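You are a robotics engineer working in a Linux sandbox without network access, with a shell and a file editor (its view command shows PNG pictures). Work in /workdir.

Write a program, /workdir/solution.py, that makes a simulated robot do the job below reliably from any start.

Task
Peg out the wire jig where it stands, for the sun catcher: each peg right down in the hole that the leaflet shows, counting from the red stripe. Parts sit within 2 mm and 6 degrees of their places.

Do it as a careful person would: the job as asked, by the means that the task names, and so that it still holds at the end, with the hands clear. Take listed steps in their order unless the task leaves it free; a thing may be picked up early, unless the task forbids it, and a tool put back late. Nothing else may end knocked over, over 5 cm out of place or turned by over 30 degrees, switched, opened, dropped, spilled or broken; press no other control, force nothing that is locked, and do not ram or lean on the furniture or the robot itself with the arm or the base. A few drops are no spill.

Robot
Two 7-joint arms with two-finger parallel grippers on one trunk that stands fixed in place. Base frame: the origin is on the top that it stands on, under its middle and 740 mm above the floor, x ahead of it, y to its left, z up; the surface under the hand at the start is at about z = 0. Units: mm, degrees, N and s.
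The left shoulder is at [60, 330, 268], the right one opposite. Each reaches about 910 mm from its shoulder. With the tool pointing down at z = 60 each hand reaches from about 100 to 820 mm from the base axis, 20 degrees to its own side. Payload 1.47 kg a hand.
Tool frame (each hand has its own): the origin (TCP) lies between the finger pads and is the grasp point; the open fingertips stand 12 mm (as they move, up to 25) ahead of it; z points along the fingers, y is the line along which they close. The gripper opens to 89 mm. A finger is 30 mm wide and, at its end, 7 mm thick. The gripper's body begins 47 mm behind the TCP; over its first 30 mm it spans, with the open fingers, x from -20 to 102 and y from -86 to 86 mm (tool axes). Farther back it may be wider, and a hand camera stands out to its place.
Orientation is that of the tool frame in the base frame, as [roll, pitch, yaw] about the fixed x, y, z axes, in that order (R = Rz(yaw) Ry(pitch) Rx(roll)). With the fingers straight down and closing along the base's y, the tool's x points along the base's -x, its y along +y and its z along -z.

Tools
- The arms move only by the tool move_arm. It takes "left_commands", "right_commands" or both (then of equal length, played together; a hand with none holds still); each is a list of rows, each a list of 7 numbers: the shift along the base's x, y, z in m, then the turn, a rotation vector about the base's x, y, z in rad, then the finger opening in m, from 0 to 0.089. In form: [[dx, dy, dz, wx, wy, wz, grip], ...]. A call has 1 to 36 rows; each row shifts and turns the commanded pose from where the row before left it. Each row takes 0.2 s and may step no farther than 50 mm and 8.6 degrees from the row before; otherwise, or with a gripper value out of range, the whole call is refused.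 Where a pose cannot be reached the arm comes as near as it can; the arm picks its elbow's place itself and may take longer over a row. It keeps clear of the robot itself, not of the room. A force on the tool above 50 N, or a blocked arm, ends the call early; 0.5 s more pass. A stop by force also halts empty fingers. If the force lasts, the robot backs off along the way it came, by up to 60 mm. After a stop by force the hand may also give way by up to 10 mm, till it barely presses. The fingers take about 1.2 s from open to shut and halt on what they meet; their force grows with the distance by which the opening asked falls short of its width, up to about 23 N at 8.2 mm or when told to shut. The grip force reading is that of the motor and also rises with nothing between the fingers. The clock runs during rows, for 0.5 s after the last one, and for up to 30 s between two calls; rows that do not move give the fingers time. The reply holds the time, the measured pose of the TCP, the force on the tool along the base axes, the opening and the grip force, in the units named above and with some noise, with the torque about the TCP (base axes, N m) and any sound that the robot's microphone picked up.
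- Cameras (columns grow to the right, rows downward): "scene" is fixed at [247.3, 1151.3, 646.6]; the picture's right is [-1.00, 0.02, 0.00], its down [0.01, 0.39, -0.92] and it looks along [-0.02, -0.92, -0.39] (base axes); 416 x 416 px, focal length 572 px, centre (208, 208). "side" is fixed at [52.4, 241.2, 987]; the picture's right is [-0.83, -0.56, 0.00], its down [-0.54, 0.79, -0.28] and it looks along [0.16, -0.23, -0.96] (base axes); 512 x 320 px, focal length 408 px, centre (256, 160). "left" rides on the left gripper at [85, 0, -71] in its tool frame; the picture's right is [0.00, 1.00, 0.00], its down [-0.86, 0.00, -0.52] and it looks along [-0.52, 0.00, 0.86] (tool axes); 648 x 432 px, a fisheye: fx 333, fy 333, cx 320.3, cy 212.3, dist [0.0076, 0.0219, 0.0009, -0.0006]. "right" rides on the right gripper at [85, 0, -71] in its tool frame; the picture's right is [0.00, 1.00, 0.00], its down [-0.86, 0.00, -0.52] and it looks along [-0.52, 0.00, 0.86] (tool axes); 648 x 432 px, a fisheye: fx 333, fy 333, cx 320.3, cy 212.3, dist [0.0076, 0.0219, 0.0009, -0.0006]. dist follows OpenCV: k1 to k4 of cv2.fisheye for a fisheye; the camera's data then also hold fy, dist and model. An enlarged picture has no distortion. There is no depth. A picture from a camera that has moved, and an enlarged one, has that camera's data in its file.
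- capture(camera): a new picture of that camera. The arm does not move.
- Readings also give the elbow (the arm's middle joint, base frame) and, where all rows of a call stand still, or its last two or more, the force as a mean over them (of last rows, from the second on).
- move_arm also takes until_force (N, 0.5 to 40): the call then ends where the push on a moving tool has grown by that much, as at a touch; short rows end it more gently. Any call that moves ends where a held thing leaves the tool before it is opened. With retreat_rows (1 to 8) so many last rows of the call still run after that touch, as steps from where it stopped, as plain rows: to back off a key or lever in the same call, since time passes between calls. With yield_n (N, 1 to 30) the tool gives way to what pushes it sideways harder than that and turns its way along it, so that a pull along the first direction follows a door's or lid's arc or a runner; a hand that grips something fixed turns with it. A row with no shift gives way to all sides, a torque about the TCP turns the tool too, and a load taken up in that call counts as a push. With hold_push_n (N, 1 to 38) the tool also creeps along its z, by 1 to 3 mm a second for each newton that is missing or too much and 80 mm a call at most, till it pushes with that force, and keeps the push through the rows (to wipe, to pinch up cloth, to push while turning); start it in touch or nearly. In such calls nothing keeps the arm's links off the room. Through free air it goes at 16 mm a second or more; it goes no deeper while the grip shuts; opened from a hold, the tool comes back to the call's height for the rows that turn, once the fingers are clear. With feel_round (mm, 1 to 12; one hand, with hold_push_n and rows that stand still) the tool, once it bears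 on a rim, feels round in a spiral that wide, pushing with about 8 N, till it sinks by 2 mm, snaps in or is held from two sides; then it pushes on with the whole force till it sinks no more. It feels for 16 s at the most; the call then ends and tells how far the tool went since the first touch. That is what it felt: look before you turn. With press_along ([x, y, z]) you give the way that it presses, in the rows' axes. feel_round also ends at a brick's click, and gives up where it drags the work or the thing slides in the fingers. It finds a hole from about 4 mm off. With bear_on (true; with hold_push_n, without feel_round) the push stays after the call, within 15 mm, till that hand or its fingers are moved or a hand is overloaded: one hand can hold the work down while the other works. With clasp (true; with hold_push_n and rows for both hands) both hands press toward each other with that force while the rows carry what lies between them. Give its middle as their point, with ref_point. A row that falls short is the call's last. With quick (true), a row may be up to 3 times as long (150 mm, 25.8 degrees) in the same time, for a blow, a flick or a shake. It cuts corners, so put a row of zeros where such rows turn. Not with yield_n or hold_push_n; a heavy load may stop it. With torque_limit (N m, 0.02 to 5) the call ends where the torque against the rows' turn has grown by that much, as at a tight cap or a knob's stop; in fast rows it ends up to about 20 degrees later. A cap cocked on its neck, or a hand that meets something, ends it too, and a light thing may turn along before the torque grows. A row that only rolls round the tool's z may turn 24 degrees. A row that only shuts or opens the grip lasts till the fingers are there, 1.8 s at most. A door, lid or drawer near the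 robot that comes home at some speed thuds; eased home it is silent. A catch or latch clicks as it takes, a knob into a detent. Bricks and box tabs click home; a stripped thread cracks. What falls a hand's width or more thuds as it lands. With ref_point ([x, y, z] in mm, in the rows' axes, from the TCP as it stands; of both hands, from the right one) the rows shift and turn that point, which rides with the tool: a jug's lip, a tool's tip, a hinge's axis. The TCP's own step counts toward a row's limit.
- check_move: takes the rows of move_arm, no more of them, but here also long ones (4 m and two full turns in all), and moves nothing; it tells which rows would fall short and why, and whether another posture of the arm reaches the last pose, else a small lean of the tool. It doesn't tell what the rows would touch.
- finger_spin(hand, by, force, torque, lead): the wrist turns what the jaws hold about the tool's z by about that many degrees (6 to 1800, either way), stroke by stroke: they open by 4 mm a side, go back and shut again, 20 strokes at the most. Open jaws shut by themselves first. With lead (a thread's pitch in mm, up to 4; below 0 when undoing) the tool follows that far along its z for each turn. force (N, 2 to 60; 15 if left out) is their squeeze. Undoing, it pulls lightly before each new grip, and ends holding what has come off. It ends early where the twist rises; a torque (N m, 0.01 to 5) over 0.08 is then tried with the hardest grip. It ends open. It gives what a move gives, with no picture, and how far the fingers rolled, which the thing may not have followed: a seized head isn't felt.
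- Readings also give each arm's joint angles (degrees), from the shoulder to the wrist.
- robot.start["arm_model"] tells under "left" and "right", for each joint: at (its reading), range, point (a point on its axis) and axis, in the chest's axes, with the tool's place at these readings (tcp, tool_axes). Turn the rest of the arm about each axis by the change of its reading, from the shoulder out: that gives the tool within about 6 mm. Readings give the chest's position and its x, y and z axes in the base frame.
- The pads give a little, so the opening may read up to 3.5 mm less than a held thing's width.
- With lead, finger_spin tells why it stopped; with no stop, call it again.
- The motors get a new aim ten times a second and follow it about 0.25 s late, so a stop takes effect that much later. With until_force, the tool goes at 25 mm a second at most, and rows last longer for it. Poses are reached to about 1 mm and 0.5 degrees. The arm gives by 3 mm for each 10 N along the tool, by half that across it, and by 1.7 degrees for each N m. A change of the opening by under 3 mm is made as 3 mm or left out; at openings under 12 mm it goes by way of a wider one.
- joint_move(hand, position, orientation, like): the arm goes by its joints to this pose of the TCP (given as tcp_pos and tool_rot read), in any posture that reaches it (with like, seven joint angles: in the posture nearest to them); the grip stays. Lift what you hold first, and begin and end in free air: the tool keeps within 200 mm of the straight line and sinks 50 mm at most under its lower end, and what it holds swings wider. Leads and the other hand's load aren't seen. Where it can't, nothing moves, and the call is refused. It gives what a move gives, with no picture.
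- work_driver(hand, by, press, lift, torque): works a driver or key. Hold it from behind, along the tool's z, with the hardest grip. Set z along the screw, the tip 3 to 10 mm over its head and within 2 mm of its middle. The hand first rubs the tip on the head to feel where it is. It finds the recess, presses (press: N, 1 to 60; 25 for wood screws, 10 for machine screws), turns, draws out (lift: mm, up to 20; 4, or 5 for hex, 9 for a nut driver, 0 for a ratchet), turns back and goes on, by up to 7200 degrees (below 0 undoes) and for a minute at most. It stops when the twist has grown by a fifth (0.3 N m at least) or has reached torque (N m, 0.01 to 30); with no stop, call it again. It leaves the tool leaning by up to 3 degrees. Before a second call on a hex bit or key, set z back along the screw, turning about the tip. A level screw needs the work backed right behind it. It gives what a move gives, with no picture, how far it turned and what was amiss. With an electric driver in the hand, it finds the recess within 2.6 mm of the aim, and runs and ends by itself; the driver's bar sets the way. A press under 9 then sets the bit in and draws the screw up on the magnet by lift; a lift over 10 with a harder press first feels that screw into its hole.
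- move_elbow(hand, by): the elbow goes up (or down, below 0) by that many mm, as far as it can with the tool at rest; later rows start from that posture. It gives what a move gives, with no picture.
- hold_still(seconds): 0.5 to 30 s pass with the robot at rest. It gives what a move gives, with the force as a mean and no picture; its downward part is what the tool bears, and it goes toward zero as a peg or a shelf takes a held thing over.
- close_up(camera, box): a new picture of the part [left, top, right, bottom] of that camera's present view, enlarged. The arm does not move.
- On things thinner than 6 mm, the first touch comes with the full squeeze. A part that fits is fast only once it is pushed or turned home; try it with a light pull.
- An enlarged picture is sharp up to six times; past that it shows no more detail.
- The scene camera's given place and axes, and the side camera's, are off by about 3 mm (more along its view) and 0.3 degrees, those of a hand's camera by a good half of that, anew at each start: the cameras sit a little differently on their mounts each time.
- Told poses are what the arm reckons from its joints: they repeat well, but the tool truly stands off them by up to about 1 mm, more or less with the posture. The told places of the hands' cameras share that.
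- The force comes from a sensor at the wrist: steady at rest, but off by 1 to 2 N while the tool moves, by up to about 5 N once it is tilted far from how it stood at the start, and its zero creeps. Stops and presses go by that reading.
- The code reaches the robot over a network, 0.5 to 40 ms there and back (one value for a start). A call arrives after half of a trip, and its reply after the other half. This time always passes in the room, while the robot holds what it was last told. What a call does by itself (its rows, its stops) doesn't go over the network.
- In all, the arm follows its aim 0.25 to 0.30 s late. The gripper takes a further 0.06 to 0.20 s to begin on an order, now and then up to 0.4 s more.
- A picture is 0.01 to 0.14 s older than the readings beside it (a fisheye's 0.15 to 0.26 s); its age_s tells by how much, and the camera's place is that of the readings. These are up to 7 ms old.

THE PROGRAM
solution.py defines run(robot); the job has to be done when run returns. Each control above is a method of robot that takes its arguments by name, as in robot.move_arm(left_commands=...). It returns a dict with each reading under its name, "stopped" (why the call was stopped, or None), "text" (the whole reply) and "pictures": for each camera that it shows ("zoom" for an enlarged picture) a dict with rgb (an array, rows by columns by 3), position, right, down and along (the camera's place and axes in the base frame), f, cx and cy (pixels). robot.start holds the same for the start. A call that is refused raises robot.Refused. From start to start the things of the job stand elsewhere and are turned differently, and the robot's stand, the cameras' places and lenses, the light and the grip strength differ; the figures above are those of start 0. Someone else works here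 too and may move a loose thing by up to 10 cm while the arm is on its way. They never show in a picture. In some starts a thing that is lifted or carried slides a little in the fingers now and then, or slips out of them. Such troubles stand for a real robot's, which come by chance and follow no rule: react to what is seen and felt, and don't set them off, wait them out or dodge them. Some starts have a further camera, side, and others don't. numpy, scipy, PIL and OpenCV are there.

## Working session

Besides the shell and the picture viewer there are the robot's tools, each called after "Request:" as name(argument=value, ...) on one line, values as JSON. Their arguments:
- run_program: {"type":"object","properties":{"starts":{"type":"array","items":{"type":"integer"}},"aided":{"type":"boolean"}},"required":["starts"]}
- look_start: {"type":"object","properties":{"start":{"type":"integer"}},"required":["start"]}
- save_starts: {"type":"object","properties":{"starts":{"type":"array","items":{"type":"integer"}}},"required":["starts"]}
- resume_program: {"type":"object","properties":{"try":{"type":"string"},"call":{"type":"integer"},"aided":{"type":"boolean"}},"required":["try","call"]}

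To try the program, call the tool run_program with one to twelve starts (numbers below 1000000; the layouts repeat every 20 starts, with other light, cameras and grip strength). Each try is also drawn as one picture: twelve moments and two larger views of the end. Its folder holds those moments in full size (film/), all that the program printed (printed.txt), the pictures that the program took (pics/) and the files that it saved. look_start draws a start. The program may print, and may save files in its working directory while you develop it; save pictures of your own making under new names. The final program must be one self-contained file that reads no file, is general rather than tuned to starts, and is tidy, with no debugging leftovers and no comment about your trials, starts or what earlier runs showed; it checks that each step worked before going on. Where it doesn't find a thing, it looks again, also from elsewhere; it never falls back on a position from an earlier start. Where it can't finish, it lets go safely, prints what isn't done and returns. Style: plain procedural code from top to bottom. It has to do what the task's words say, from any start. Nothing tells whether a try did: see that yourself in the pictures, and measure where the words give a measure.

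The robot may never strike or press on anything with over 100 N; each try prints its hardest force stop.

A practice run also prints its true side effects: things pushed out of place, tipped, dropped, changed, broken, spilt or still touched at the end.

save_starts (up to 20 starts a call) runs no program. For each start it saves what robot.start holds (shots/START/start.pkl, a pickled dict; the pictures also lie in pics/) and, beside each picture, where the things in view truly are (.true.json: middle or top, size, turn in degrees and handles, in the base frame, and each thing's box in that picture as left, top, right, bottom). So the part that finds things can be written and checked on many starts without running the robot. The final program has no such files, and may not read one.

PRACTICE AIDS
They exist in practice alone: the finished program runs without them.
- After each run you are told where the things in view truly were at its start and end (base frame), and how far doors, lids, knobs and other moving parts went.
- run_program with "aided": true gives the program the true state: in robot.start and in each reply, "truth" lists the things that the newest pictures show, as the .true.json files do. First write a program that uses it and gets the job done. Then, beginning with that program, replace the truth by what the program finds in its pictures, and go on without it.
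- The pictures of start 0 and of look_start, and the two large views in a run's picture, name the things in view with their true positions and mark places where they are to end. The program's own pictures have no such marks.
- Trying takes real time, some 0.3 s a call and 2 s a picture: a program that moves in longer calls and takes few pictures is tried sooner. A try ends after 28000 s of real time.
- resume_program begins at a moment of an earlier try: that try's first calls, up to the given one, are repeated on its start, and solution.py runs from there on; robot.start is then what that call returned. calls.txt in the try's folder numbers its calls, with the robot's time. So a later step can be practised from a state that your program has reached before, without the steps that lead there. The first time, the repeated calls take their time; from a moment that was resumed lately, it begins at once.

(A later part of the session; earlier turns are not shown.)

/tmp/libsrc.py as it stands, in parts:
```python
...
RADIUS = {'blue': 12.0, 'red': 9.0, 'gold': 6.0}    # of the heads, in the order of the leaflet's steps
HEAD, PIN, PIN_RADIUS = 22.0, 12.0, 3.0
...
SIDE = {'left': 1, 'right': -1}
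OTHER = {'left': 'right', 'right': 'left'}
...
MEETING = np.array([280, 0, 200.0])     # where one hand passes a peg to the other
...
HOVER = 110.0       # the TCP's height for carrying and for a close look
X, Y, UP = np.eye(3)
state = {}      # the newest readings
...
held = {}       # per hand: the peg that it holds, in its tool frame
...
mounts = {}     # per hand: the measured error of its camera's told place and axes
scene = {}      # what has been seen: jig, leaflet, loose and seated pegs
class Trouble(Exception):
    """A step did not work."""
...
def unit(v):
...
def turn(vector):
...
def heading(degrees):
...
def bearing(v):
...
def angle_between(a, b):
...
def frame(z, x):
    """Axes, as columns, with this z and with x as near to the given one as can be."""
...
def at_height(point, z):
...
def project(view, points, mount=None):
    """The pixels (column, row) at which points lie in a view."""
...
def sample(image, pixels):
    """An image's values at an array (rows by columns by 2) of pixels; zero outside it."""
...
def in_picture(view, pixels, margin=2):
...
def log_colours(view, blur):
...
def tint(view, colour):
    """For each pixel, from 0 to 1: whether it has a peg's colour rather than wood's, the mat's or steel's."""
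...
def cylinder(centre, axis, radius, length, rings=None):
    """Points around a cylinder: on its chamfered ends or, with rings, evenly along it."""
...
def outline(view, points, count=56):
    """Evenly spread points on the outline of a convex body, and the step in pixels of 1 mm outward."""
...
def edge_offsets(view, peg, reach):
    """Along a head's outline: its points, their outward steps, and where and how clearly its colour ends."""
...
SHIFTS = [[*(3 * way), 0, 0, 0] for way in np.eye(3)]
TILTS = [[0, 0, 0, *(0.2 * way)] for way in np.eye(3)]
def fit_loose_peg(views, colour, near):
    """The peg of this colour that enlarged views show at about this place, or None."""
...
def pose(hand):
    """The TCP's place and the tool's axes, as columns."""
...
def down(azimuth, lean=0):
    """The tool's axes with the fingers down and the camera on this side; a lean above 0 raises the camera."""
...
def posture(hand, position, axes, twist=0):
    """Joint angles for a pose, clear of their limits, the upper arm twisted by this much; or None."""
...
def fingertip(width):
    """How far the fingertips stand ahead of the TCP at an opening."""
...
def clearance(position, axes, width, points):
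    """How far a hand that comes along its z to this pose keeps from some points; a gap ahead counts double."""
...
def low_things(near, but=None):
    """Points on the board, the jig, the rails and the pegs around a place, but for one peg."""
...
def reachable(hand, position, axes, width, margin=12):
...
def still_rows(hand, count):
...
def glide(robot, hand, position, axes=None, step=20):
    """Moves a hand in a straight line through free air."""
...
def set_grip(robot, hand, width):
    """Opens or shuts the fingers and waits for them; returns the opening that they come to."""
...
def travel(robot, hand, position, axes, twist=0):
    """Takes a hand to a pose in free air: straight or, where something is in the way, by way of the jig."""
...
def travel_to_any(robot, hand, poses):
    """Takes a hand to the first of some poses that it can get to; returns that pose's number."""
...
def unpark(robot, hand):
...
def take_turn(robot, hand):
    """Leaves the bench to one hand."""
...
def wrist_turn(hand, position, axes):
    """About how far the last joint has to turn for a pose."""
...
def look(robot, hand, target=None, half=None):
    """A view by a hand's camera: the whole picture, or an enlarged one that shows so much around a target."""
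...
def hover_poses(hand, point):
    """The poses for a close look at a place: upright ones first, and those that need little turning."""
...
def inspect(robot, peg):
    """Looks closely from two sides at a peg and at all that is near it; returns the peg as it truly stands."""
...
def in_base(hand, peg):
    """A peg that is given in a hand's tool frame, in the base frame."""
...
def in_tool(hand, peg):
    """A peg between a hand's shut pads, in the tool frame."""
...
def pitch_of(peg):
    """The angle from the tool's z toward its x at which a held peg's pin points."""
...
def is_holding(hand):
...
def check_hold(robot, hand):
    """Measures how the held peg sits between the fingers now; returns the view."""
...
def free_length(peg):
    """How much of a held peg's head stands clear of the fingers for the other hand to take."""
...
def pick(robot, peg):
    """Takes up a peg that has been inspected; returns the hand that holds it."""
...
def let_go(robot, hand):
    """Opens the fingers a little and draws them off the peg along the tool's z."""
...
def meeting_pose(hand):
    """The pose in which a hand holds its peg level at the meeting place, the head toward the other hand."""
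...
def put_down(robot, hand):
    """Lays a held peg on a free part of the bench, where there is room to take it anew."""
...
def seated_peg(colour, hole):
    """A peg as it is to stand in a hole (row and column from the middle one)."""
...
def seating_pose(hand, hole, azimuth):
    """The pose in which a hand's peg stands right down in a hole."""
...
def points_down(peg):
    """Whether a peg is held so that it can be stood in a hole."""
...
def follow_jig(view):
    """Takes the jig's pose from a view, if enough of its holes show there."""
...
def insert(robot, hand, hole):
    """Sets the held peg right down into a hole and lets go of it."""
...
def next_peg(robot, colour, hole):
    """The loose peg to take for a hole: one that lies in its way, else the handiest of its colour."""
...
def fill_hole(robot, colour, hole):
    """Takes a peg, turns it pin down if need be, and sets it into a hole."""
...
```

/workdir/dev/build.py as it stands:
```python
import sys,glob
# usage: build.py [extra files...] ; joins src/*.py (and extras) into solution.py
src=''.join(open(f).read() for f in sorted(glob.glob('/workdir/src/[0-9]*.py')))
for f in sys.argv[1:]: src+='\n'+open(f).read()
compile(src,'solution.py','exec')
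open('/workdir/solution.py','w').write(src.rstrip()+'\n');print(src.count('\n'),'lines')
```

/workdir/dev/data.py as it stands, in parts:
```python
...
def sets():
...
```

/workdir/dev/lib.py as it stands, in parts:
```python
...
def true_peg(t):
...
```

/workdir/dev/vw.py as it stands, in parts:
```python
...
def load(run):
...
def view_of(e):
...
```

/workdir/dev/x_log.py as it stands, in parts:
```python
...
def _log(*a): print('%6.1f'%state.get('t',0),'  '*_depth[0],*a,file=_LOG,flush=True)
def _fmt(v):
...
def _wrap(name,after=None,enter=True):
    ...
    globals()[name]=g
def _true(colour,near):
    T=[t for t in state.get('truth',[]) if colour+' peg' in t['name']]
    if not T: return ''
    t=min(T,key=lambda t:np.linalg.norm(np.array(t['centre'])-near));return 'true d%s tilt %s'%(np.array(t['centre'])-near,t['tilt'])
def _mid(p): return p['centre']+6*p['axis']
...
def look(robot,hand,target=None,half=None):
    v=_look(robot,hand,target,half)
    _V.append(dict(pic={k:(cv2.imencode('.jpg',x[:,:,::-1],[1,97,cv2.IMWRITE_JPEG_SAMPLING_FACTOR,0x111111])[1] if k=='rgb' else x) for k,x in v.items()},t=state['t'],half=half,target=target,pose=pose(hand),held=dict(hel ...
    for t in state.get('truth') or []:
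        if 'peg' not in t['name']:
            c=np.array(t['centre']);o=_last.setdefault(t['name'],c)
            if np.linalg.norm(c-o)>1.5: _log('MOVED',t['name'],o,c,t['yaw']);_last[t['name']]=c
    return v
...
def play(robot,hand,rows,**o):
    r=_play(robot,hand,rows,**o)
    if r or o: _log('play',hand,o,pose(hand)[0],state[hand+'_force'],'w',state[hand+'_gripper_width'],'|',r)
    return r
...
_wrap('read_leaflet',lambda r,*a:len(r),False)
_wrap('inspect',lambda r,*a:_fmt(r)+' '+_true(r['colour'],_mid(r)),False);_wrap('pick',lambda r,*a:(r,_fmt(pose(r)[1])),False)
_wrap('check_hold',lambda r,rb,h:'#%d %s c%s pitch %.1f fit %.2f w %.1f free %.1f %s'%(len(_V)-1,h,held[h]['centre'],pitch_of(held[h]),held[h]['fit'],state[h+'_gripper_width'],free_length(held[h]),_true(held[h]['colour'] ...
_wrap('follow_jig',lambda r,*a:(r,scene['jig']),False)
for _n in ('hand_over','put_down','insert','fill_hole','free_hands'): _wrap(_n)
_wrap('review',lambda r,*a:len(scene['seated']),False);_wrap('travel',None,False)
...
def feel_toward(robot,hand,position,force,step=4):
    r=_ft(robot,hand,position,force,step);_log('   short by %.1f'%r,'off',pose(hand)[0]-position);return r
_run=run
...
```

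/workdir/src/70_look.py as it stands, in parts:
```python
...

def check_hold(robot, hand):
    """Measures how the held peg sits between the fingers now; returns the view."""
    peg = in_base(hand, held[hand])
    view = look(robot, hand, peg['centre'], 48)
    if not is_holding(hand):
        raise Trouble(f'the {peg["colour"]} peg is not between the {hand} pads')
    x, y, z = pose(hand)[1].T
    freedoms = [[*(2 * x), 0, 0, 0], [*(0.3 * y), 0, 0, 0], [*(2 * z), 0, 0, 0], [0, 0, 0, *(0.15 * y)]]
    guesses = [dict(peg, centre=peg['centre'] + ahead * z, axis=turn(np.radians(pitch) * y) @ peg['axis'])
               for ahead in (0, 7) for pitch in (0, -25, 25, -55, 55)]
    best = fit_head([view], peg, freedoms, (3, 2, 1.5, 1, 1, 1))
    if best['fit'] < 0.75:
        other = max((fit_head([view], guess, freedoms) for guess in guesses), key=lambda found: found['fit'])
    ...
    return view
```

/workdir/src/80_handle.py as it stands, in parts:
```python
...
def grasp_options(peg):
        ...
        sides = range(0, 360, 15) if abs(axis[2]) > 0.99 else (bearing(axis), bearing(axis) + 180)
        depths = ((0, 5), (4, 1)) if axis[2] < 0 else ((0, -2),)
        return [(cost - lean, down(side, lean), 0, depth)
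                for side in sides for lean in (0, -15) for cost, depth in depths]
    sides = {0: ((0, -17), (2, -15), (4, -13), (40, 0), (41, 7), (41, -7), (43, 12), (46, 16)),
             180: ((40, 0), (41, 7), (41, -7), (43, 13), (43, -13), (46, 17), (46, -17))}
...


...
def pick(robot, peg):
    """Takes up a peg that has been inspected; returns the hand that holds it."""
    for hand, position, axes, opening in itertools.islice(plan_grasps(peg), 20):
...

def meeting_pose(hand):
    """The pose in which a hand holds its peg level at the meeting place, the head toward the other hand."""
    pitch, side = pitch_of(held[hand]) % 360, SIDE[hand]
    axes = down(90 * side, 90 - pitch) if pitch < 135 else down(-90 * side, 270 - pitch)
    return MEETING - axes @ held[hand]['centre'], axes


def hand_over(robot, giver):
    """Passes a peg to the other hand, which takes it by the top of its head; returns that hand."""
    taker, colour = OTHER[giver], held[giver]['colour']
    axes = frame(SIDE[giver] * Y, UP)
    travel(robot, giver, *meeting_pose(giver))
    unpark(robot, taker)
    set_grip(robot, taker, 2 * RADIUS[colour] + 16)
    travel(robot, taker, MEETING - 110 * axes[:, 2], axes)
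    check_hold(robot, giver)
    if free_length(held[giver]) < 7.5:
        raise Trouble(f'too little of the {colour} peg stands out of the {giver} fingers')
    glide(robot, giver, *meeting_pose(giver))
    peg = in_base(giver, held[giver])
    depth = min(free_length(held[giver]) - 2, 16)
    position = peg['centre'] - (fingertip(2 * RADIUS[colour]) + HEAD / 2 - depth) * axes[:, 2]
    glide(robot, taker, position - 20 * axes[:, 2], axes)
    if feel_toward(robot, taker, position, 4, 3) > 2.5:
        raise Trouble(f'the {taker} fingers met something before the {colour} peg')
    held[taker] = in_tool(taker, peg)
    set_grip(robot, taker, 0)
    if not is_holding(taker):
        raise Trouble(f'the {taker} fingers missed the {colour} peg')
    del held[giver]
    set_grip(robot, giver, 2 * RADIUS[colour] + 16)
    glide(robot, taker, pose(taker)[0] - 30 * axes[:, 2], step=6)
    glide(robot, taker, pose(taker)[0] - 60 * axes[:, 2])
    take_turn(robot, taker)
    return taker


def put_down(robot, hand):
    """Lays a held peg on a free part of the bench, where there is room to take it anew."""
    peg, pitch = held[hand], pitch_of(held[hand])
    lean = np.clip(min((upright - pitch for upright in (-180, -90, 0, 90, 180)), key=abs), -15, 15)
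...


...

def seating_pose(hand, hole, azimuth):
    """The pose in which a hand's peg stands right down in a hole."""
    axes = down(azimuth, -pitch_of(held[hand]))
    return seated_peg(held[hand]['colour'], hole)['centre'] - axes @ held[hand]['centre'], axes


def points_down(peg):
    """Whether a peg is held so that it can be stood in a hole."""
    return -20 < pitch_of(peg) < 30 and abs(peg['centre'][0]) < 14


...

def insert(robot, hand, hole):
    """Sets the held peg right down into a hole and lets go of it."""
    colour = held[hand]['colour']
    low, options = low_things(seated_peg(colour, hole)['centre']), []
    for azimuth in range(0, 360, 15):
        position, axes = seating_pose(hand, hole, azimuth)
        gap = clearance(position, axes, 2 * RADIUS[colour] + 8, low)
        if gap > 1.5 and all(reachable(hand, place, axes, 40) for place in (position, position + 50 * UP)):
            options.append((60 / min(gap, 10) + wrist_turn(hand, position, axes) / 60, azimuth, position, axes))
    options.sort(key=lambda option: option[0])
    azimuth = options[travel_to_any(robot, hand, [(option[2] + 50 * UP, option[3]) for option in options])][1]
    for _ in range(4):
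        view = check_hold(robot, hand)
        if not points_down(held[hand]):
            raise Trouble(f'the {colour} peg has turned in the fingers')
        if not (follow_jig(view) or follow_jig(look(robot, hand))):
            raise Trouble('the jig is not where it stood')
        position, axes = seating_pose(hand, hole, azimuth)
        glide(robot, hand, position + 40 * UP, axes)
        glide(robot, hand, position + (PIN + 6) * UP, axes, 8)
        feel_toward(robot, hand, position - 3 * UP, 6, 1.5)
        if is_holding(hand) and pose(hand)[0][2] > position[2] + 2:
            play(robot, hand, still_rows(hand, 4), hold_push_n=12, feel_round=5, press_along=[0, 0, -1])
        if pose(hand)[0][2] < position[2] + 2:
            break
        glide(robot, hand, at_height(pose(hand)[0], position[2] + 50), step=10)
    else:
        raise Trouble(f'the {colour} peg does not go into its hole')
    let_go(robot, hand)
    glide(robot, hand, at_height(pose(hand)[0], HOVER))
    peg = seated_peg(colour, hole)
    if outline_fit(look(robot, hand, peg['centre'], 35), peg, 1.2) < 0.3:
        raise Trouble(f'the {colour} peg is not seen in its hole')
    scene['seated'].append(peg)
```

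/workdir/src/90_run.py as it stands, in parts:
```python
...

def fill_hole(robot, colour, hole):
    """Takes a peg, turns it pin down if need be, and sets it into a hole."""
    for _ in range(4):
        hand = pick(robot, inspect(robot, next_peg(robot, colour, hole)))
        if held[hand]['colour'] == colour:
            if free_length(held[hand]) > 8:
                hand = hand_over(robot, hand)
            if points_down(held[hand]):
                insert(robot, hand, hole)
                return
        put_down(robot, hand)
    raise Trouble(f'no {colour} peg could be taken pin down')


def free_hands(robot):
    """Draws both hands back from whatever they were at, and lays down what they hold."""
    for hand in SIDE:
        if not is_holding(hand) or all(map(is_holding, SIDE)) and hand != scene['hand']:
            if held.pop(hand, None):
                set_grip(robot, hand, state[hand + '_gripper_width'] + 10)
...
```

View /workdir/v.png

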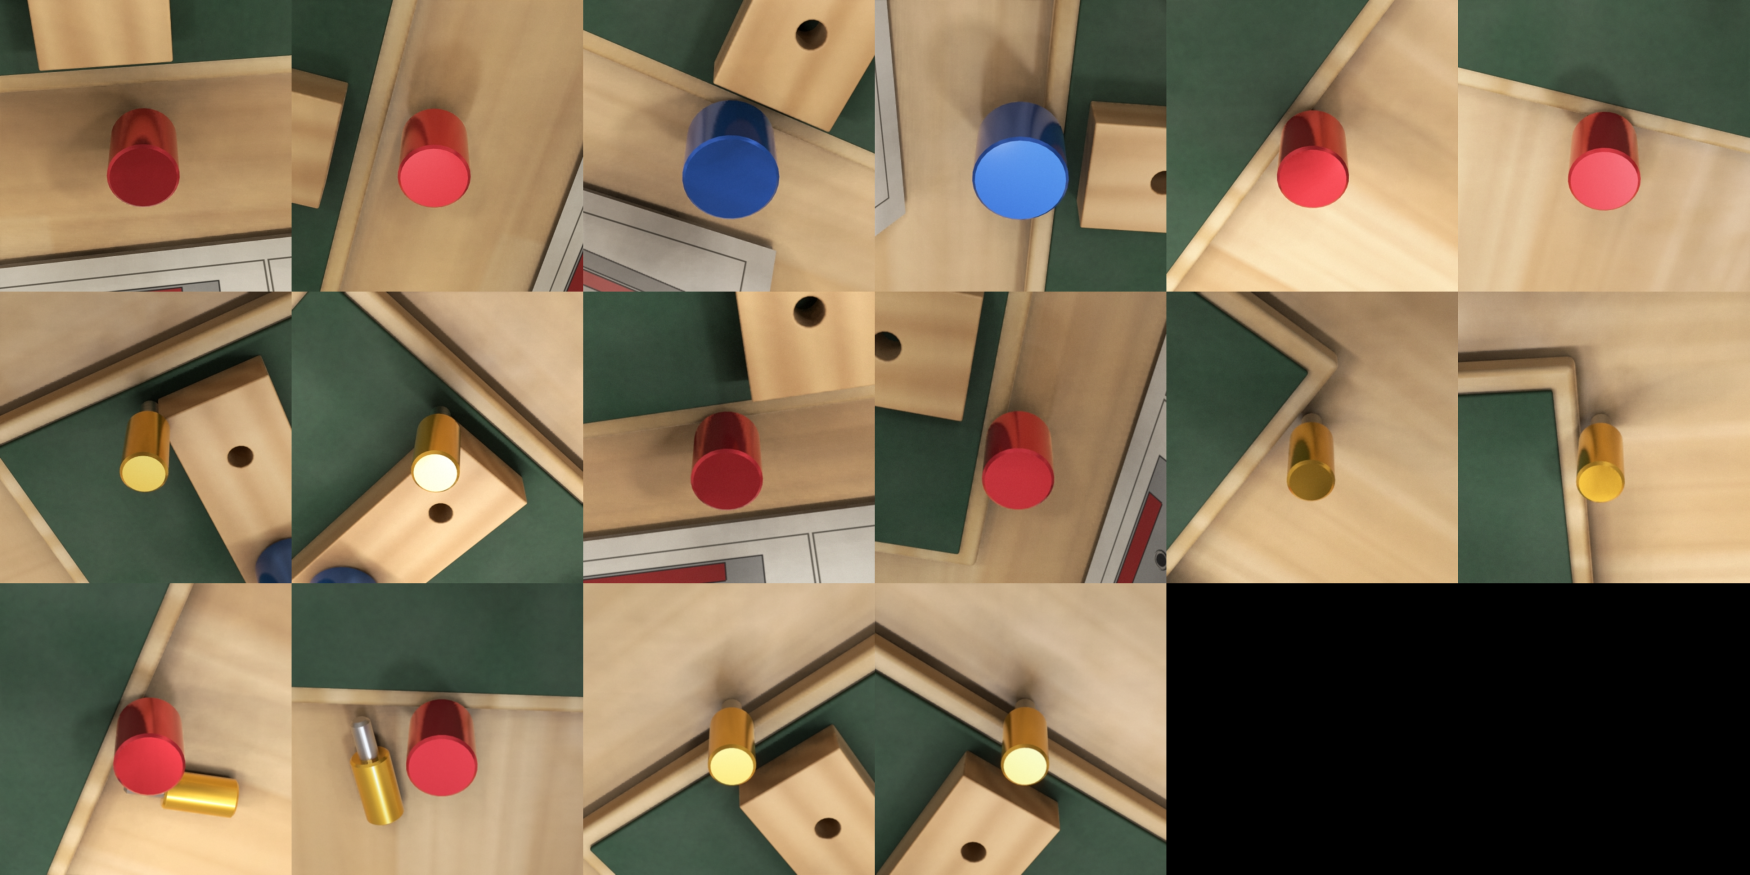

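```bash
cd /workdir && python - <<'E'
import re
def sub(f,a,b,end=None):
    s=open(f).read()
    if end is None:
        assert s.count(a)==1,(f,a,s.count(a));s=s.replace(a,b)
    else:
        i=s.index(a);j=len(s) if end=='' else s.index(end,i);s=s[:i]+b+s[j:]
    open(f,'w').write(s)
open('dev/ed.py','w').write('''def sub(f,a,b,end=None):
    import glob
    f=glob.glob('/workdir/src/'+f+'*')[0];s=open(f).read()
    if end is None:
        assert s.count(a)==1,(f,a,s.count(a));s=s.replace(a,b)
    else:
        assert s.count(a)==1,(f,a,s.count(a))
        i=s.index(a);j=len(s) if end=='' else s.index(end,i+1);s=s[:i]+b+s[j:]
    open(f,'w').write(s)
''')
E
python - <<'E'
import sys;sys.path.insert(0,'/workdir/dev')
from ed import sub
sub('10','''def log_colours(view, blur):''','''def log_colours(view, blur):
    if ('log', blur) not in view:
        view['log', blur] = np.log(cv2.GaussianBlur(view['rgb'].astype(np.float32), (0, 0), blur) + 8)
    return view['log', blur]
''','')
sub('40','def edge_offsets(','''def strongest_edges(view, image, points, outward, reach, strength):
    """Across a line: how many mm outward of each point its edge is seen, and how clearly (0 to 1)."""
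    pixels = project(view, points)
    offsets = np.linspace(-reach - 0.5, reach + 0.5, int(20 * reach) + 11)
    edges = strength(sample(image, pixels[:, None] + outward[:, None] * offsets[:, None]))
    best = np.argmax(edges * np.exp(-0.5 * (offsets / reach) ** 2), axis=1)
    clear = np.clip(edges[np.arange(len(points)), best] - 0.2, 0, 1)
    return points, outward, offsets[best], clear * in_picture(view, pixels + outward * offsets[best, None], 6)


def outline_edges(view, peg, reach):
    """Along a head's outline: its points, their outward steps, and where and how clearly its colour ends."""
    def fading(profiles):
        return -10 * ndimage.gaussian_filter1d(profiles, 2, axis=1, order=1, mode='nearest')

    points, outward = outline(view, cylinder(peg['centre'], peg['axis'], RADIUS[peg['colour']], HEAD))
    return strongest_edges(view, tint(view, peg['colour']), points, outward, reach, fading)


def rim_edges(view, peg, reach):
    """The same along the rim that parts the end of a head from its side."""
    def change(profiles):
        slopes = ndimage.gaussian_filter(profiles, (1, 2, 0), order=(0, 1, 0), mode='nearest')
        return 20 * ndimage.gaussian_filter1d(np.linalg.norm(slopes, axis=2), 3, axis=1, mode='nearest')

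    toward = view['position'] - peg['centre']
    axes = frame(peg['axis'] * np.copysign(1, toward @ peg['axis']), toward)
    ring = [(RADIUS[peg['colour']] - 0.3) * heading(a) + (HEAD / 2 - 0.3) * UP for a in range(-64, 65, 8)]
    points = peg['centre'] + ring @ axes.T
    outward = unit(np.gradient(project(view, points), axis=0) @ [[0, -1], [1, 0]])
    outward *= view['f'] / abs(toward @ view['along'])
    return strongest_edges(view, log_colours(view, 1.2), points, outward, reach, change)


def agreement(edges, views, peg, tolerance=0.6):
    """The share of a head's outline or rim along which an edge is seen within this tolerance."""
    return np.mean([clear * (np.abs(offsets) <= tolerance)
                    for _, _, offsets, clear in (edges(view, peg, 2 * tolerance) for view in views)])


def fit_head(views, peg, freedoms, reaches=(8, 8, 6, 4, 3, 2, 1.5, 1, 1)):
    """The peg, moved till its head lies on the edges seen; its 'fit' is the share of its outline that does.

    Each freedom is a shift and a turn, six numbers, of the size that is to be expected. Two more unknowns
    for each view allow for a shiny head that shows its colour on less than its whole width.
    """
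    freedoms = np.array(freedoms, float)
    count = len(freedoms) + 2 * len(views)
    for reach in reaches:
        rows, wanted = [0.5 * np.eye(count)], [np.zeros(count)]
        for (k, view), edges in itertools.product(enumerate(views), (outline_edges, rim_edges)[:1 + (reach <= 4)]):
            on, outward, offsets, clear = edges(view, peg, reach)
            moved = on + 0.01 * (freedoms[:, None, :3] + np.cross(freedoms[:, None, 3:], on - peg['centre']))
            slopes = 100 * ((project(view, moved) - project(view, on)) * outward).sum(2) / (outward ** 2).sum(1)
            slack = np.zeros((len(views), 2, len(on)))
            if edges is outline_edges:
                slack[k, 0], slack[k, 1] = 0.3, 0.6 * (np.abs((on - peg['centre']) @ peg['axis']) < HEAD / 2 - 1)
            weight = np.sqrt(clear / (1 + (2.5 * offsets / reach) ** 2)) * (1 if edges is outline_edges else 0.6)
            rows.append((np.vstack([slopes, *slack]) * weight).T)
            wanted.append(offsets * weight)
        move = np.linalg.lstsq(np.concatenate(rows), np.concatenate(wanted), rcond=None)[0][:len(freedoms)] @ freedoms
        peg = dict(peg, centre=peg['centre'] + move[:3], axis=turn(move[3:]) @ peg['axis'])
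    return dict(peg, fit=agreement(outline_edges, views, peg))


def best_fit(views, guesses, freedoms):
    """The fit, from several guesses, whose outline and rim agree best with the views."""
    return max((fit_head(views, guess, freedoms) for guess in guesses),
               key=lambda peg: peg['fit'] + 0.5 * agreement(rim_edges, views, peg))


''','def pin_contrast')
sub('40',"peg = max((fit_head(views, guess, SHIFTS + TILTS) for guess in guesses), key=lambda found: found['fit'])","peg = best_fit(views, guesses, SHIFTS + TILTS)")
sub('40',"""        peg = fit_head(views, dict(peg, axis=-UP), SHIFTS, (1.5, 1, 1))
""","""        peg = fit_head(views, dict(peg, axis=-UP), SHIFTS, (1.5, 1, 1))
    elif angle_between(peg['axis'], -UP) > 83:
        peg = fit_head(views, dict(peg, axis=heading(bearing(peg['axis']))), SHIFTS + TILTS[2:], (1.5, 1, 1))
""")
sub('70','''            travel_to_any(robot, hand, [(position, axes) for position, axes in hover_poses(hand, place)
                                        if angle_between(axes[:, 0], first[:, 0]) > 35])
''','''            apart = [(angle_between(axes[:, 0], first[:, 0]), position, axes) for position, axes in poses]
            apart.sort(key=lambda option: abs(option[0] - 80))
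            travel_to_any(robot, hand, [option[1:] for option in apart if option[0] > 30])
''')
sub('70','def check_hold(','''def check_hold(robot, hand, helper=None):
    """Looks how the held peg sits between the fingers now; returns the view of the hand's own camera.

    One camera cannot tell how far off the peg is, and a slide is then taken to be mostly downward.
    """
    peg = in_base(hand, held[hand])
    views = [look(robot, camera, peg['centre'], 42) for camera in (hand, helper) if camera]
    if not is_holding(hand):
        raise Trouble(f'the {peg["colour"]} peg is not between the {hand} pads')
    x, y, z = pose(hand)[1].T
    sight = unit(peg['centre'] - views[0]['position'])
    ways = [3 * x, 3 * z, y] if helper else [0.3 * y, 0.02 * np.cross(sight, y) + 0.1 * (y * y[2] - UP)]
    freedoms = [[*way, 0, 0, 0] for way in ways] + [[0, 0, 0, *(0.2 * y)]]
    seen = best_fit(views, [dict(peg, axis=turn(np.radians(pitch) * y) @ peg['axis'])
                            for pitch in (0, -20, 20, -45, 45)], freedoms)
    if seen['fit'] < 0.3:
        raise Trouble(f'the {peg["colour"]} peg is not seen between the {hand} pads')
    if angle_between(seen['axis'], peg['axis']) < (3 if helper else 7):
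        seen = fit_head(views, dict(seen, axis=peg['axis']), freedoms[:-1], (1.5, 1, 1))
    held[hand] = in_tool(hand, seen)
    return views[0]
''','')
E
grep -n "outline_fit\|edge_offsets" src/*
```

```text
src/80_handle.py:215:    if outline_fit(look(robot, hand, peg['centre'], 35), peg, 1.2) < 0.3:
```

```bash
cd /workdir && python - <<'E'
import sys;sys.path.insert(0,'/workdir/dev')
from ed import sub
sub('70','''    sight = unit(peg['centre'] - views[0]['position'])
    ways = [3 * x, 3 * z, y] if helper else [0.3 * y, 0.02 * np.cross(sight, y) + 0.1 * (y * y[2] - UP)]
    freedoms = [[*way, 0, 0, 0] for way in ways] + [[0, 0, 0, *(0.2 * y)]]
''','''    freedoms = [[*way, 0, 0, 0] for way in (y, 3 * z, 3 * x)[:1 + len(views)]] + [[0, 0, 0, *(0.2 * y)]]
''')
sub('70',"and a slide is then taken to be mostly downward.","so without a helper a slide is taken to be along the fingers.")
sub('80','''        depths = ((0, 5), (4, 1)) if axis[2] < 0 else ((0, -2),)
        return [(cost - lean, down(side, lean), 0, depth)
                for side in sides for lean in (0, -15) for cost, depth in depths]
''','''        depths = ((0, 5), (4, 1), (12, -3)) if axis[2] < 0 else ((0, -2),)
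        return [(cost + abs(along) - lean, down(side, lean), along, depth)
                for side in sides for lean in (0, -15) for cost, depth in depths for along in (0, 7, -7)]
''')
sub('80','def meeting_pose(','''def meeting_pose(hand):
    """The pose in which a hand shows its peg at the meeting place: level, the head first, if it is to be passed."""
    pitch, side = pitch_of(held[hand]) % 360, SIDE[hand]
    if free_length(held[hand]) <= 0:
        axes = down(90 * side)
    else:
        axes = down(90 * side, 90 - pitch) if pitch < 135 else down(-90 * side, 270 - pitch)
    return MEETING - axes @ held[hand]['centre'], axes


def can_pass(hand):
    return free_length(held[hand]) > 8 and posture(hand, *meeting_pose(hand)) is not None


def meet(robot, hand):
    """Shows a held peg to the other hand, and measures with both cameras how it sits."""
    helper, facing = OTHER[hand], frame(SIDE[hand] * Y, UP)
    travel(robot, hand, *meeting_pose(hand))
    unpark(robot, helper)
    set_grip(robot, helper, 2 * RADIUS[held[hand]['colour']] + 16)
    travel(robot, helper, MEETING - 110 * facing[:, 2], facing)
    check_hold(robot, hand, helper)


def hand_over(robot, giver):
    """Passes a peg to the other hand, which takes it by the top of its head."""
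    taker, colour = OTHER[giver], held[giver]['colour']
    meet(robot, giver)
    if not can_pass(giver):
        raise Trouble(f'too little of the {colour} peg stands out of the {giver} fingers')
    glide(robot, giver, *meeting_pose(giver))
    peg, axes = in_base(giver, held[giver]), pose(taker)[1]
    depth = min(free_length(held[giver]) - 2, 16)
    position = peg['centre'] - (fingertip(2 * RADIUS[colour]) + HEAD / 2 - depth) * axes[:, 2]
    glide(robot, taker, position - 20 * axes[:, 2], axes)
    if feel_toward(robot, taker, position, 4, 3) > 2.5:
        raise Trouble(f'the {taker} fingers met something before the {colour} peg')
    held[taker] = in_tool(taker, peg)
    set_grip(robot, taker, 0)
    if not is_holding(taker):
        raise Trouble(f'the {taker} fingers missed the {colour} peg')
    del held[giver]
    set_grip(robot, giver, 2 * RADIUS[colour] + 16)
    glide(robot, taker, pose(taker)[0] - 30 * axes[:, 2], step=6)
    glide(robot, taker, pose(taker)[0] - 60 * axes[:, 2])
    take_turn(robot, taker)


''','def put_down')
sub('80','def seating_pose(','''def seating_pose(hand, hole, azimuth):
    """The pose in which a hand's peg stands in a hole, as far down as the fingers can take it."""
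    peg = held[hand]
    axes = down(azimuth, -pitch_of(peg))
    position = seated_peg(peg['colour'], hole)['centre'] - axes @ peg['centre']
    lowest = position[2] + fingertip(2 * RADIUS[peg['colour']]) * axes[2, 2] - 15 * abs(axes[2, 0])
    return position + np.clip(scene['jig'][3] + 2 - lowest, 0, PIN / 3) * UP, axes


''','def points_down')
sub('80','def insert(','''def insert(robot, hand, hole):
    """Sets the held peg right down into a hole and lets go of it; False if it is still held and has not gone in."""
    colour = held[hand]['colour']
    low, options = low_things(seated_peg(colour, hole)['centre']), []
    for azimuth in range(0, 360, 15):
        position, axes = seating_pose(hand, hole, azimuth)
        gap = clearance(position, axes, 2 * RADIUS[colour] + 8, low)
        if gap > 1.5 and all(reachable(hand, place, axes, 40) for place in (position, position + 50 * UP)):
            options.append((60 / min(gap, 10) + wrist_turn(hand, position, axes) / 60, azimuth, position, axes))
    options.sort(key=lambda option: option[0])
    azimuth = options[travel_to_any(robot, hand, [(option[2] + 50 * UP, option[3]) for option in options])][1]
    view = check_hold(robot, hand)
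    if not points_down(held[hand]):
        return False
    if not (follow_jig(view) or follow_jig(look(robot, hand))):
        raise Trouble('the jig is not where it stood')
    position, axes = seating_pose(hand, hole, azimuth)
    glide(robot, hand, position + 40 * UP, axes)
    glide(robot, hand, position + (PIN + 8) * UP, axes, 8)
    feel_toward(robot, hand, position - 3 * UP, 6, 1.5)
    if is_holding(hand) and pose(hand)[0][2] > position[2] + PIN / 3:
        play(robot, hand, still_rows(hand, 4), hold_push_n=10, feel_round=5, press_along=[0, 0, -1])
    if pose(hand)[0][2] > position[2] + PIN / 2:
        glide(robot, hand, at_height(pose(hand)[0], HOVER), step=10)
        return False
    let_go(robot, hand)
    glide(robot, hand, at_height(pose(hand)[0], HOVER))
    peg = seated_peg(colour, hole)
    if agreement(outline_edges, [look(robot, hand, peg['centre'], 35)], peg, 1.2) < 0.3:
        raise Trouble(f'the {colour} peg is not seen in its hole')
    scene['seated'].append(peg)
    return True
''','')
sub('80','''    """Takes up a peg that has been inspected; returns the hand that holds it."""''','''    """Takes up a peg that has been inspected."""''')
sub('80','''    check_hold(robot, hand)
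    return hand
''','''    check_hold(robot, hand)
''')
sub('90','def fill_hole(','''def fill_hole(robot, colour, hole):
    """Takes a peg, turns it pin down if need be, and sets it into a hole."""
    for _ in range(10):
        hand = scene['hand']
        if hand not in held:
            pick(robot, inspect(robot, next_peg(robot, colour, hole)))
        elif held[hand]['colour'] == colour and points_down(held[hand]):
            if insert(robot, hand, hole):
                return
            meet(robot, hand)
            take_turn(robot, hand)
        elif held[hand]['colour'] == colour and can_pass(hand):
            hand_over(robot, hand)
        else:
            put_down(robot, hand)
    raise Trouble(f'no {colour} peg has gone into its hole')


''','def free_hands')
s=open('/workdir/dev/x_log.py').read()
s=s.replace("_wrap('pick',lambda r,*a:(r,_fmt(pose(r)[1])),False)","_wrap('pick',lambda r,*a:(scene['hand'],_fmt(pose(scene['hand'])[1])),False)")
s=s.replace("lambda r,rb,h:'#%d","lambda r,rb,h,*o:'#%d").replace("_true(held[h]['colour'],_mid(in_base(h,held[h])))","_true(held[h]['colour'],_mid(in_base(h,held[h])),pose(h)[1])")
s=s.replace("def _true(colour,near):","def _true(colour,near,A=np.eye(3)):").replace("%(np.array(t['centre'])-near,t['tilt'])","%((np.array(t['centre'])-near)@A,t['tilt'])")
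s=s.replace("for k,x in v.items()}","for k,x in v.items() if isinstance(k,str)}").replace("'fill_hole','free_hands')","'fill_hole','free_hands','meet')")
s=s.replace("if r or o: _log('play',hand,o,pose(hand)[0],state[hand+'_force'],'w',state[hand+'_gripper_width'],'|',r)","if (r and 'changed by as much' not in r) or 'feel_round' in o: _log('play',hand,o,pose(hand)[0],state[hand+'_force'],'w',state[hand+'_gripper_width'],'|',r)")
s=s.replace("_log('   short by %.1f'%r,'off',pose(hand)[0]-position)","_log('   short by %.1f'%r,'F',state[hand+'_force'],bool(state['stopped']))")
open('/workdir/dev/x_log.py','w').write(s)
E
cat > dev/t_fit.py <<'E'
from vw import *
D=sets();M=pickle.load(open('dev/mounts.pkl','rb'))
cases=[]
for s,L in D.items():
    V=views(L,'peg')
    for a,b in zip(V[::2],V[1::2]): cases.append((M[s][0],[a,b],true_peg(a['entry']['peg']),a['entry']['peg']))
V=load('010');seen=set()
for k,e in enumerate(V[:-1]):
    if e['half']==70 and V[k+1]['half']==70:
        T=[t for t in V[k+1]['truth'] if 'peg' in t['name']];t=min(T,key=lambda t:np.linalg.norm(np.array(t['centre'])-e['target']))
        key=tuple(np.round(np.array(t['centre'])/3))
        if key in seen: continue
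        seen.add(key);cases.append((e['mounts'],[view_of(e),view_of(V[k+1])],true_peg(t),t))
E=[]
for m,vs,t,T in cases:
    mounts.update(m);scene['jig']=np.array([0,0,0,27.])
    f=fit_loose_peg(vs,t['colour'],np.array(T['centre'])+[2.,-2,2]-(6*t['axis'] if abs(t['axis'][2])>.9 else 0))
    if f is None: print('none',T);continue
    d=f['centre']+6*f['axis']-T['centre'];tl=angle_between(f['axis'],-UP)-T['tilt'];E.append([*d,tl,f['fit']])
    if np.abs(d).max()>1.6 or abs(tl)>3 or f['fit']<.55: print(T['name'],T['centre'],T['tilt'],d,'%.1f %.2f'%(tl,f['fit']))
print(np.mean(E,0),np.std(E,0))
E
time python dev/t_fit.py; python dev/build.py dev/x_log.py
```

```text
small gold peg [353.0, 230.0, 30.0] 0 [-1.75 -0.53  0.54] 0.0 0.77
small gold peg [263.0, -60.0, 30.0] 0 [-1.8   0.39  0.29] 0.0 0.56
small gold peg [256.0, 166.0, 17.0] 0 [-0.47 -0.    0.91] 0.0 0.54
medium red peg [145.0, 181.0, 28.0] 0 [-0.59  1.51  4.83] 0.0 0.79
[-0.01  0.19  0.23 -0.09  0.85] [0.58 0.53 0.6  0.45 0.14]
1417 lines
real	0m21.580s
user	0m19.048s
sys	0m2.677s
```

Request:
run_program(starts=[4,0,3], aided=true)

```text
start 4: the program ran to its end; ended at 459 s after 378 calls; force stops 0; side effects: none; picture: runs/011_start4/film.png
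truly, at the start (base frame, mm): large blue peg middle [398.0, 130.0, 30.0], turned -90.0 degrees; large blue peg middle [308.0, -160.0, 30.0], turned -90.0 degrees; medium red peg middle [307.0, 99.0, 28.0], turned 147.0 degrees; medium red peg middle [426.0, -232.0, 28.0], turned -49.0 degrees; small gold peg middle [270.0, 101.0, 28.0], turned 81.0 degrees; small gold peg middle [362.0, 95.0, 28.0], turned -28.0 degrees; small gold peg middle [263.0, -160.0, 30.0], turned -90.0 degrees; small gold peg middle [353.0, -160.0, 30.0], turned -90.0 degrees; jig leaflet middle [594.0, -81.0, 133.0], turned -87.0 degrees; wire jig middle [330.0, -15.0, 19.0], turned -90.0 degrees; green project board middle [330.0, -15.0, 13.0], turned -90.0 degrees
truly, at the end (base frame, mm): large blue peg middle [314.0, -6.0, 32.0], turned -120.0 degrees; large blue peg middle [352.0, -7.0, 32.0], turned -120.0 degrees; medium red peg middle [332.0, -44.0, 32.0], turned -93.0 degrees; medium red peg middle [333.0, 31.0, 32.0], turned 26.0 degrees; small gold peg middle [295.0, 32.0, 32.0], turned -40.0 degrees; small gold peg middle [276.0, -6.0, 32.0], turned -104.0 degrees; small gold peg middle [295.0, -44.0, 32.0], turned -136.0 degrees; small gold peg middle [390.0, -7.0, 32.0], turned -150.0 degrees; beeswax cake middle [585.0, 510.0, 7.0], turned 90.0 degrees; brass wire reel middle [695.0, -395.0, 15.0], turned 90.0 degrees; steel bench block middle [580.0, -560.0, 10.0], turned 98.0 degrees; silver wire reel middle [680.0, -480.0, 15.0], turned 90.0 degrees; ribbon reel middle [680.0, 505.0, 11.0], turned 90.0 degrees; jig leaflet middle [594.0, -81.0, 133.0], turned -87.0 degrees; green thread cone middle [705.0, 420.0, 38.0], turned 90.0 degrees; orange thread cone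 middle [690.0, 363.0, 38.0], turned 90.0 degrees
Taking stock: the left hand did not get to [332. -46.  82.]: None.
Done: every peg stands in its hole.

start 0: the program ran to its end; ended at 1206 s after 941 calls; force stops 0; side effects: none; picture: runs/011_start0/film.png
truly, at the start (base frame, mm): large blue peg middle [363.0, 158.0, 28.0], turned 61.0 degrees; large blue peg middle [258.0, -160.0, 30.0], turned -90.0 degrees; medium red peg middle [259.0, 88.0, 20.0], turned -179.0 degrees; medium red peg middle [388.0, -185.0, 12.0], turned -65.0 degrees; small gold peg middle [205.0, 181.0, 28.0], turned 132.0 degrees; small gold peg middle [298.0, 86.0, 28.0], turned -71.0 degrees; small gold peg middle [211.0, -115.0, 28.0], turned -167.0 degrees; small gold peg middle [327.0, -118.0, 28.0], turned 35.0 degrees; jig leaflet middle [537.0, 26.0, 133.0], turned -92.0 degrees; wire jig middle [280.0, -15.0, 19.0], turned -90.0 degrees; green project board middle [280.0, -15.0, 13.0], turned -90.0 degrees; orange thread cone middle [640.0, 363.0, 38.0], turned 90.0 degrees; beeswax cake middle [535.0, 510.0, 7.0], turned 90.0 degrees; blue thread cone middle [657.0, 305.0, 38.0], turned 90.0 degrees; green thread cone middle [655.0, 420.0, 38.0], turned 90.0 degrees; ribbon reel middle [630.0, 505.0, 11.0], turned 90.0 degrees
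truly, at the end (base frame, mm): large blue peg middle [264.0, -6.0, 32.0], turned 29.0 degrees; large blue peg middle [301.0, -8.0, 32.0], turned -90.0 degrees; medium red peg middle [259.0, 89.0, 20.0], turned 180.0 degrees; medium red peg middle [388.0, -185.0, 12.0], turned -65.0 degrees; small gold peg middle [129.0, 122.0, 17.0], turned 16.0 degrees; small gold peg middle [243.0, -43.0, 32.0], turned -101.0 degrees; small gold peg middle [226.0, -4.0, 32.0], turned 102.0 degrees; small gold peg middle [247.0, 33.0, 32.0], turned -39.0 degrees; beeswax cake middle [535.0, 510.0, 7.0], turned 90.0 degrees; brass wire reel middle [645.0, -395.0, 15.0], turned 90.0 degrees; silver wire reel middle [630.0, -480.0, 15.0], turned 90.0 degrees; steel bench block middle [530.0, -560.0, 10.0], turned 98.0 degrees; copper wire reel middle [640.0, -565.0, 15.0], turned 90.0 degrees; blue thread cone middle [657.0, 305.0, 38.0], turned 90.0 degrees; jig leaflet middle [537.0, 26.0, 133.0], turned -92.0 degrees
Taking stock: the left hand did not get to [265.  -7.  81.]: None.
Taking stock: the fingers met something beside the red peg.
Taking stock: the fingers met something beside the red peg.
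Taking stock: the fingers met something beside the red peg.
Taking stock: the fingers met something beside the red peg.
Taking stock: the fingers met something beside the red peg.
Taking stock: the fingers met something beside the red peg.
Taking stock: the fingers met something beside the red peg.
Taking stock: the fingers met something beside the red peg.
Taking stock: the fingers met something beside the red peg.
Taking stock: the fingers met something beside the red peg.
Taking stock: the fingers met something beside the red peg.
Taking stock: the fingers met something beside the red peg.
Taking stock: no loose gold peg is in sight.
Taking stock: the gold peg is not seen between the right pads.
Taking stock: the right hand did not get to [247.  33.  78.]: None.
Stopping: the right hand did not get to [247.  35. 110.]: None.
Not done: the red peg for row 4 from the stripe, hole 6 from the left.
Not done: the red peg for row 4 from the stripe, hole 2 from the left.
Not done: the gold peg for row 2 from the stripe, hole 2 from the left.
Not done: the gold peg for row 7 from the stripe, hole 4 from the left.

start 3: the program ran to its end; ended at 1057 s after 831 calls; force stops 0; side effects: none; picture: runs/011_start3/film.png
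truly, at the start (base frame, mm): large blue peg middle [497.0, 152.0, 17.0], turned 92.0 degrees; large blue peg middle [308.0, -210.0, 30.0], turned -90.0 degrees; medium red peg middle [307.0, 80.0, 30.0], turned -90.0 degrees; medium red peg middle [424.0, -235.0, 28.0], turned -19.0 degrees; small gold peg middle [256.0, 166.0, 17.0], turned 10.0 degrees; small gold peg middle [331.0, 49.0, 28.0], turned 41.0 degrees; small gold peg middle [263.0, -210.0, 30.0], turned -90.0 degrees; small gold peg middle [353.0, -210.0, 30.0], turned -90.0 degrees; jig leaflet middle [572.0, -135.0, 133.0], turned -86.0 degrees; wire jig middle [330.0, -65.0, 19.0], turned -90.0 degrees; green project board middle [330.0, -65.0, 13.0], turned -90.0 degrees
truly, at the end (base frame, mm): large blue peg middle [310.0, -57.0, 32.0], turned -139.0 degrees; large blue peg middle [348.0, -58.0, 32.0], turned -46.0 degrees; medium red peg middle [328.0, -95.0, 32.0], turned -122.0 degrees; medium red peg middle [330.0, -19.0, 32.0], turned 10.0 degrees; small gold peg middle [290.0, -94.0, 32.0], turned 8.0 degrees; small gold peg middle [272.0, -56.0, 32.0], turned 29.0 degrees; small gold peg middle [386.0, -59.0, 32.0], turned -77.0 degrees; small gold peg middle [292.0, -18.0, 32.0], turned -17.0 degrees; beeswax cake middle [585.0, 460.0, 7.0], turned 90.0 degrees; jig leaflet middle [572.0, -135.0, 133.0], turned -86.0 degrees; brass wire reel middle [695.0, -445.0, 15.0], turned 90.0 degrees; silver wire reel middle [680.0, -530.0, 15.0], turned 90.0 degrees; steel bench block middle [580.0, -610.0, 10.0], turned 98.0 degrees; copper wire reel middle [690.0, -615.0, 15.0], turned 90.0 degrees; wire jig middle [329.0, -57.0, 19.0], turned -91.0 degrees; green project board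 middle [330.0, -65.0, 13.0], turned -90.0 degrees
Taking stock: the gold peg is not seen in its hole.
Taking stock: the gold peg is not seen between the left pads.
Taking stock: there is no gold peg at [163. -67.  25.].
Taking stock: the left hand did not get to [290. -95.  82.]: None.
Done: every peg stands in its hole.
```

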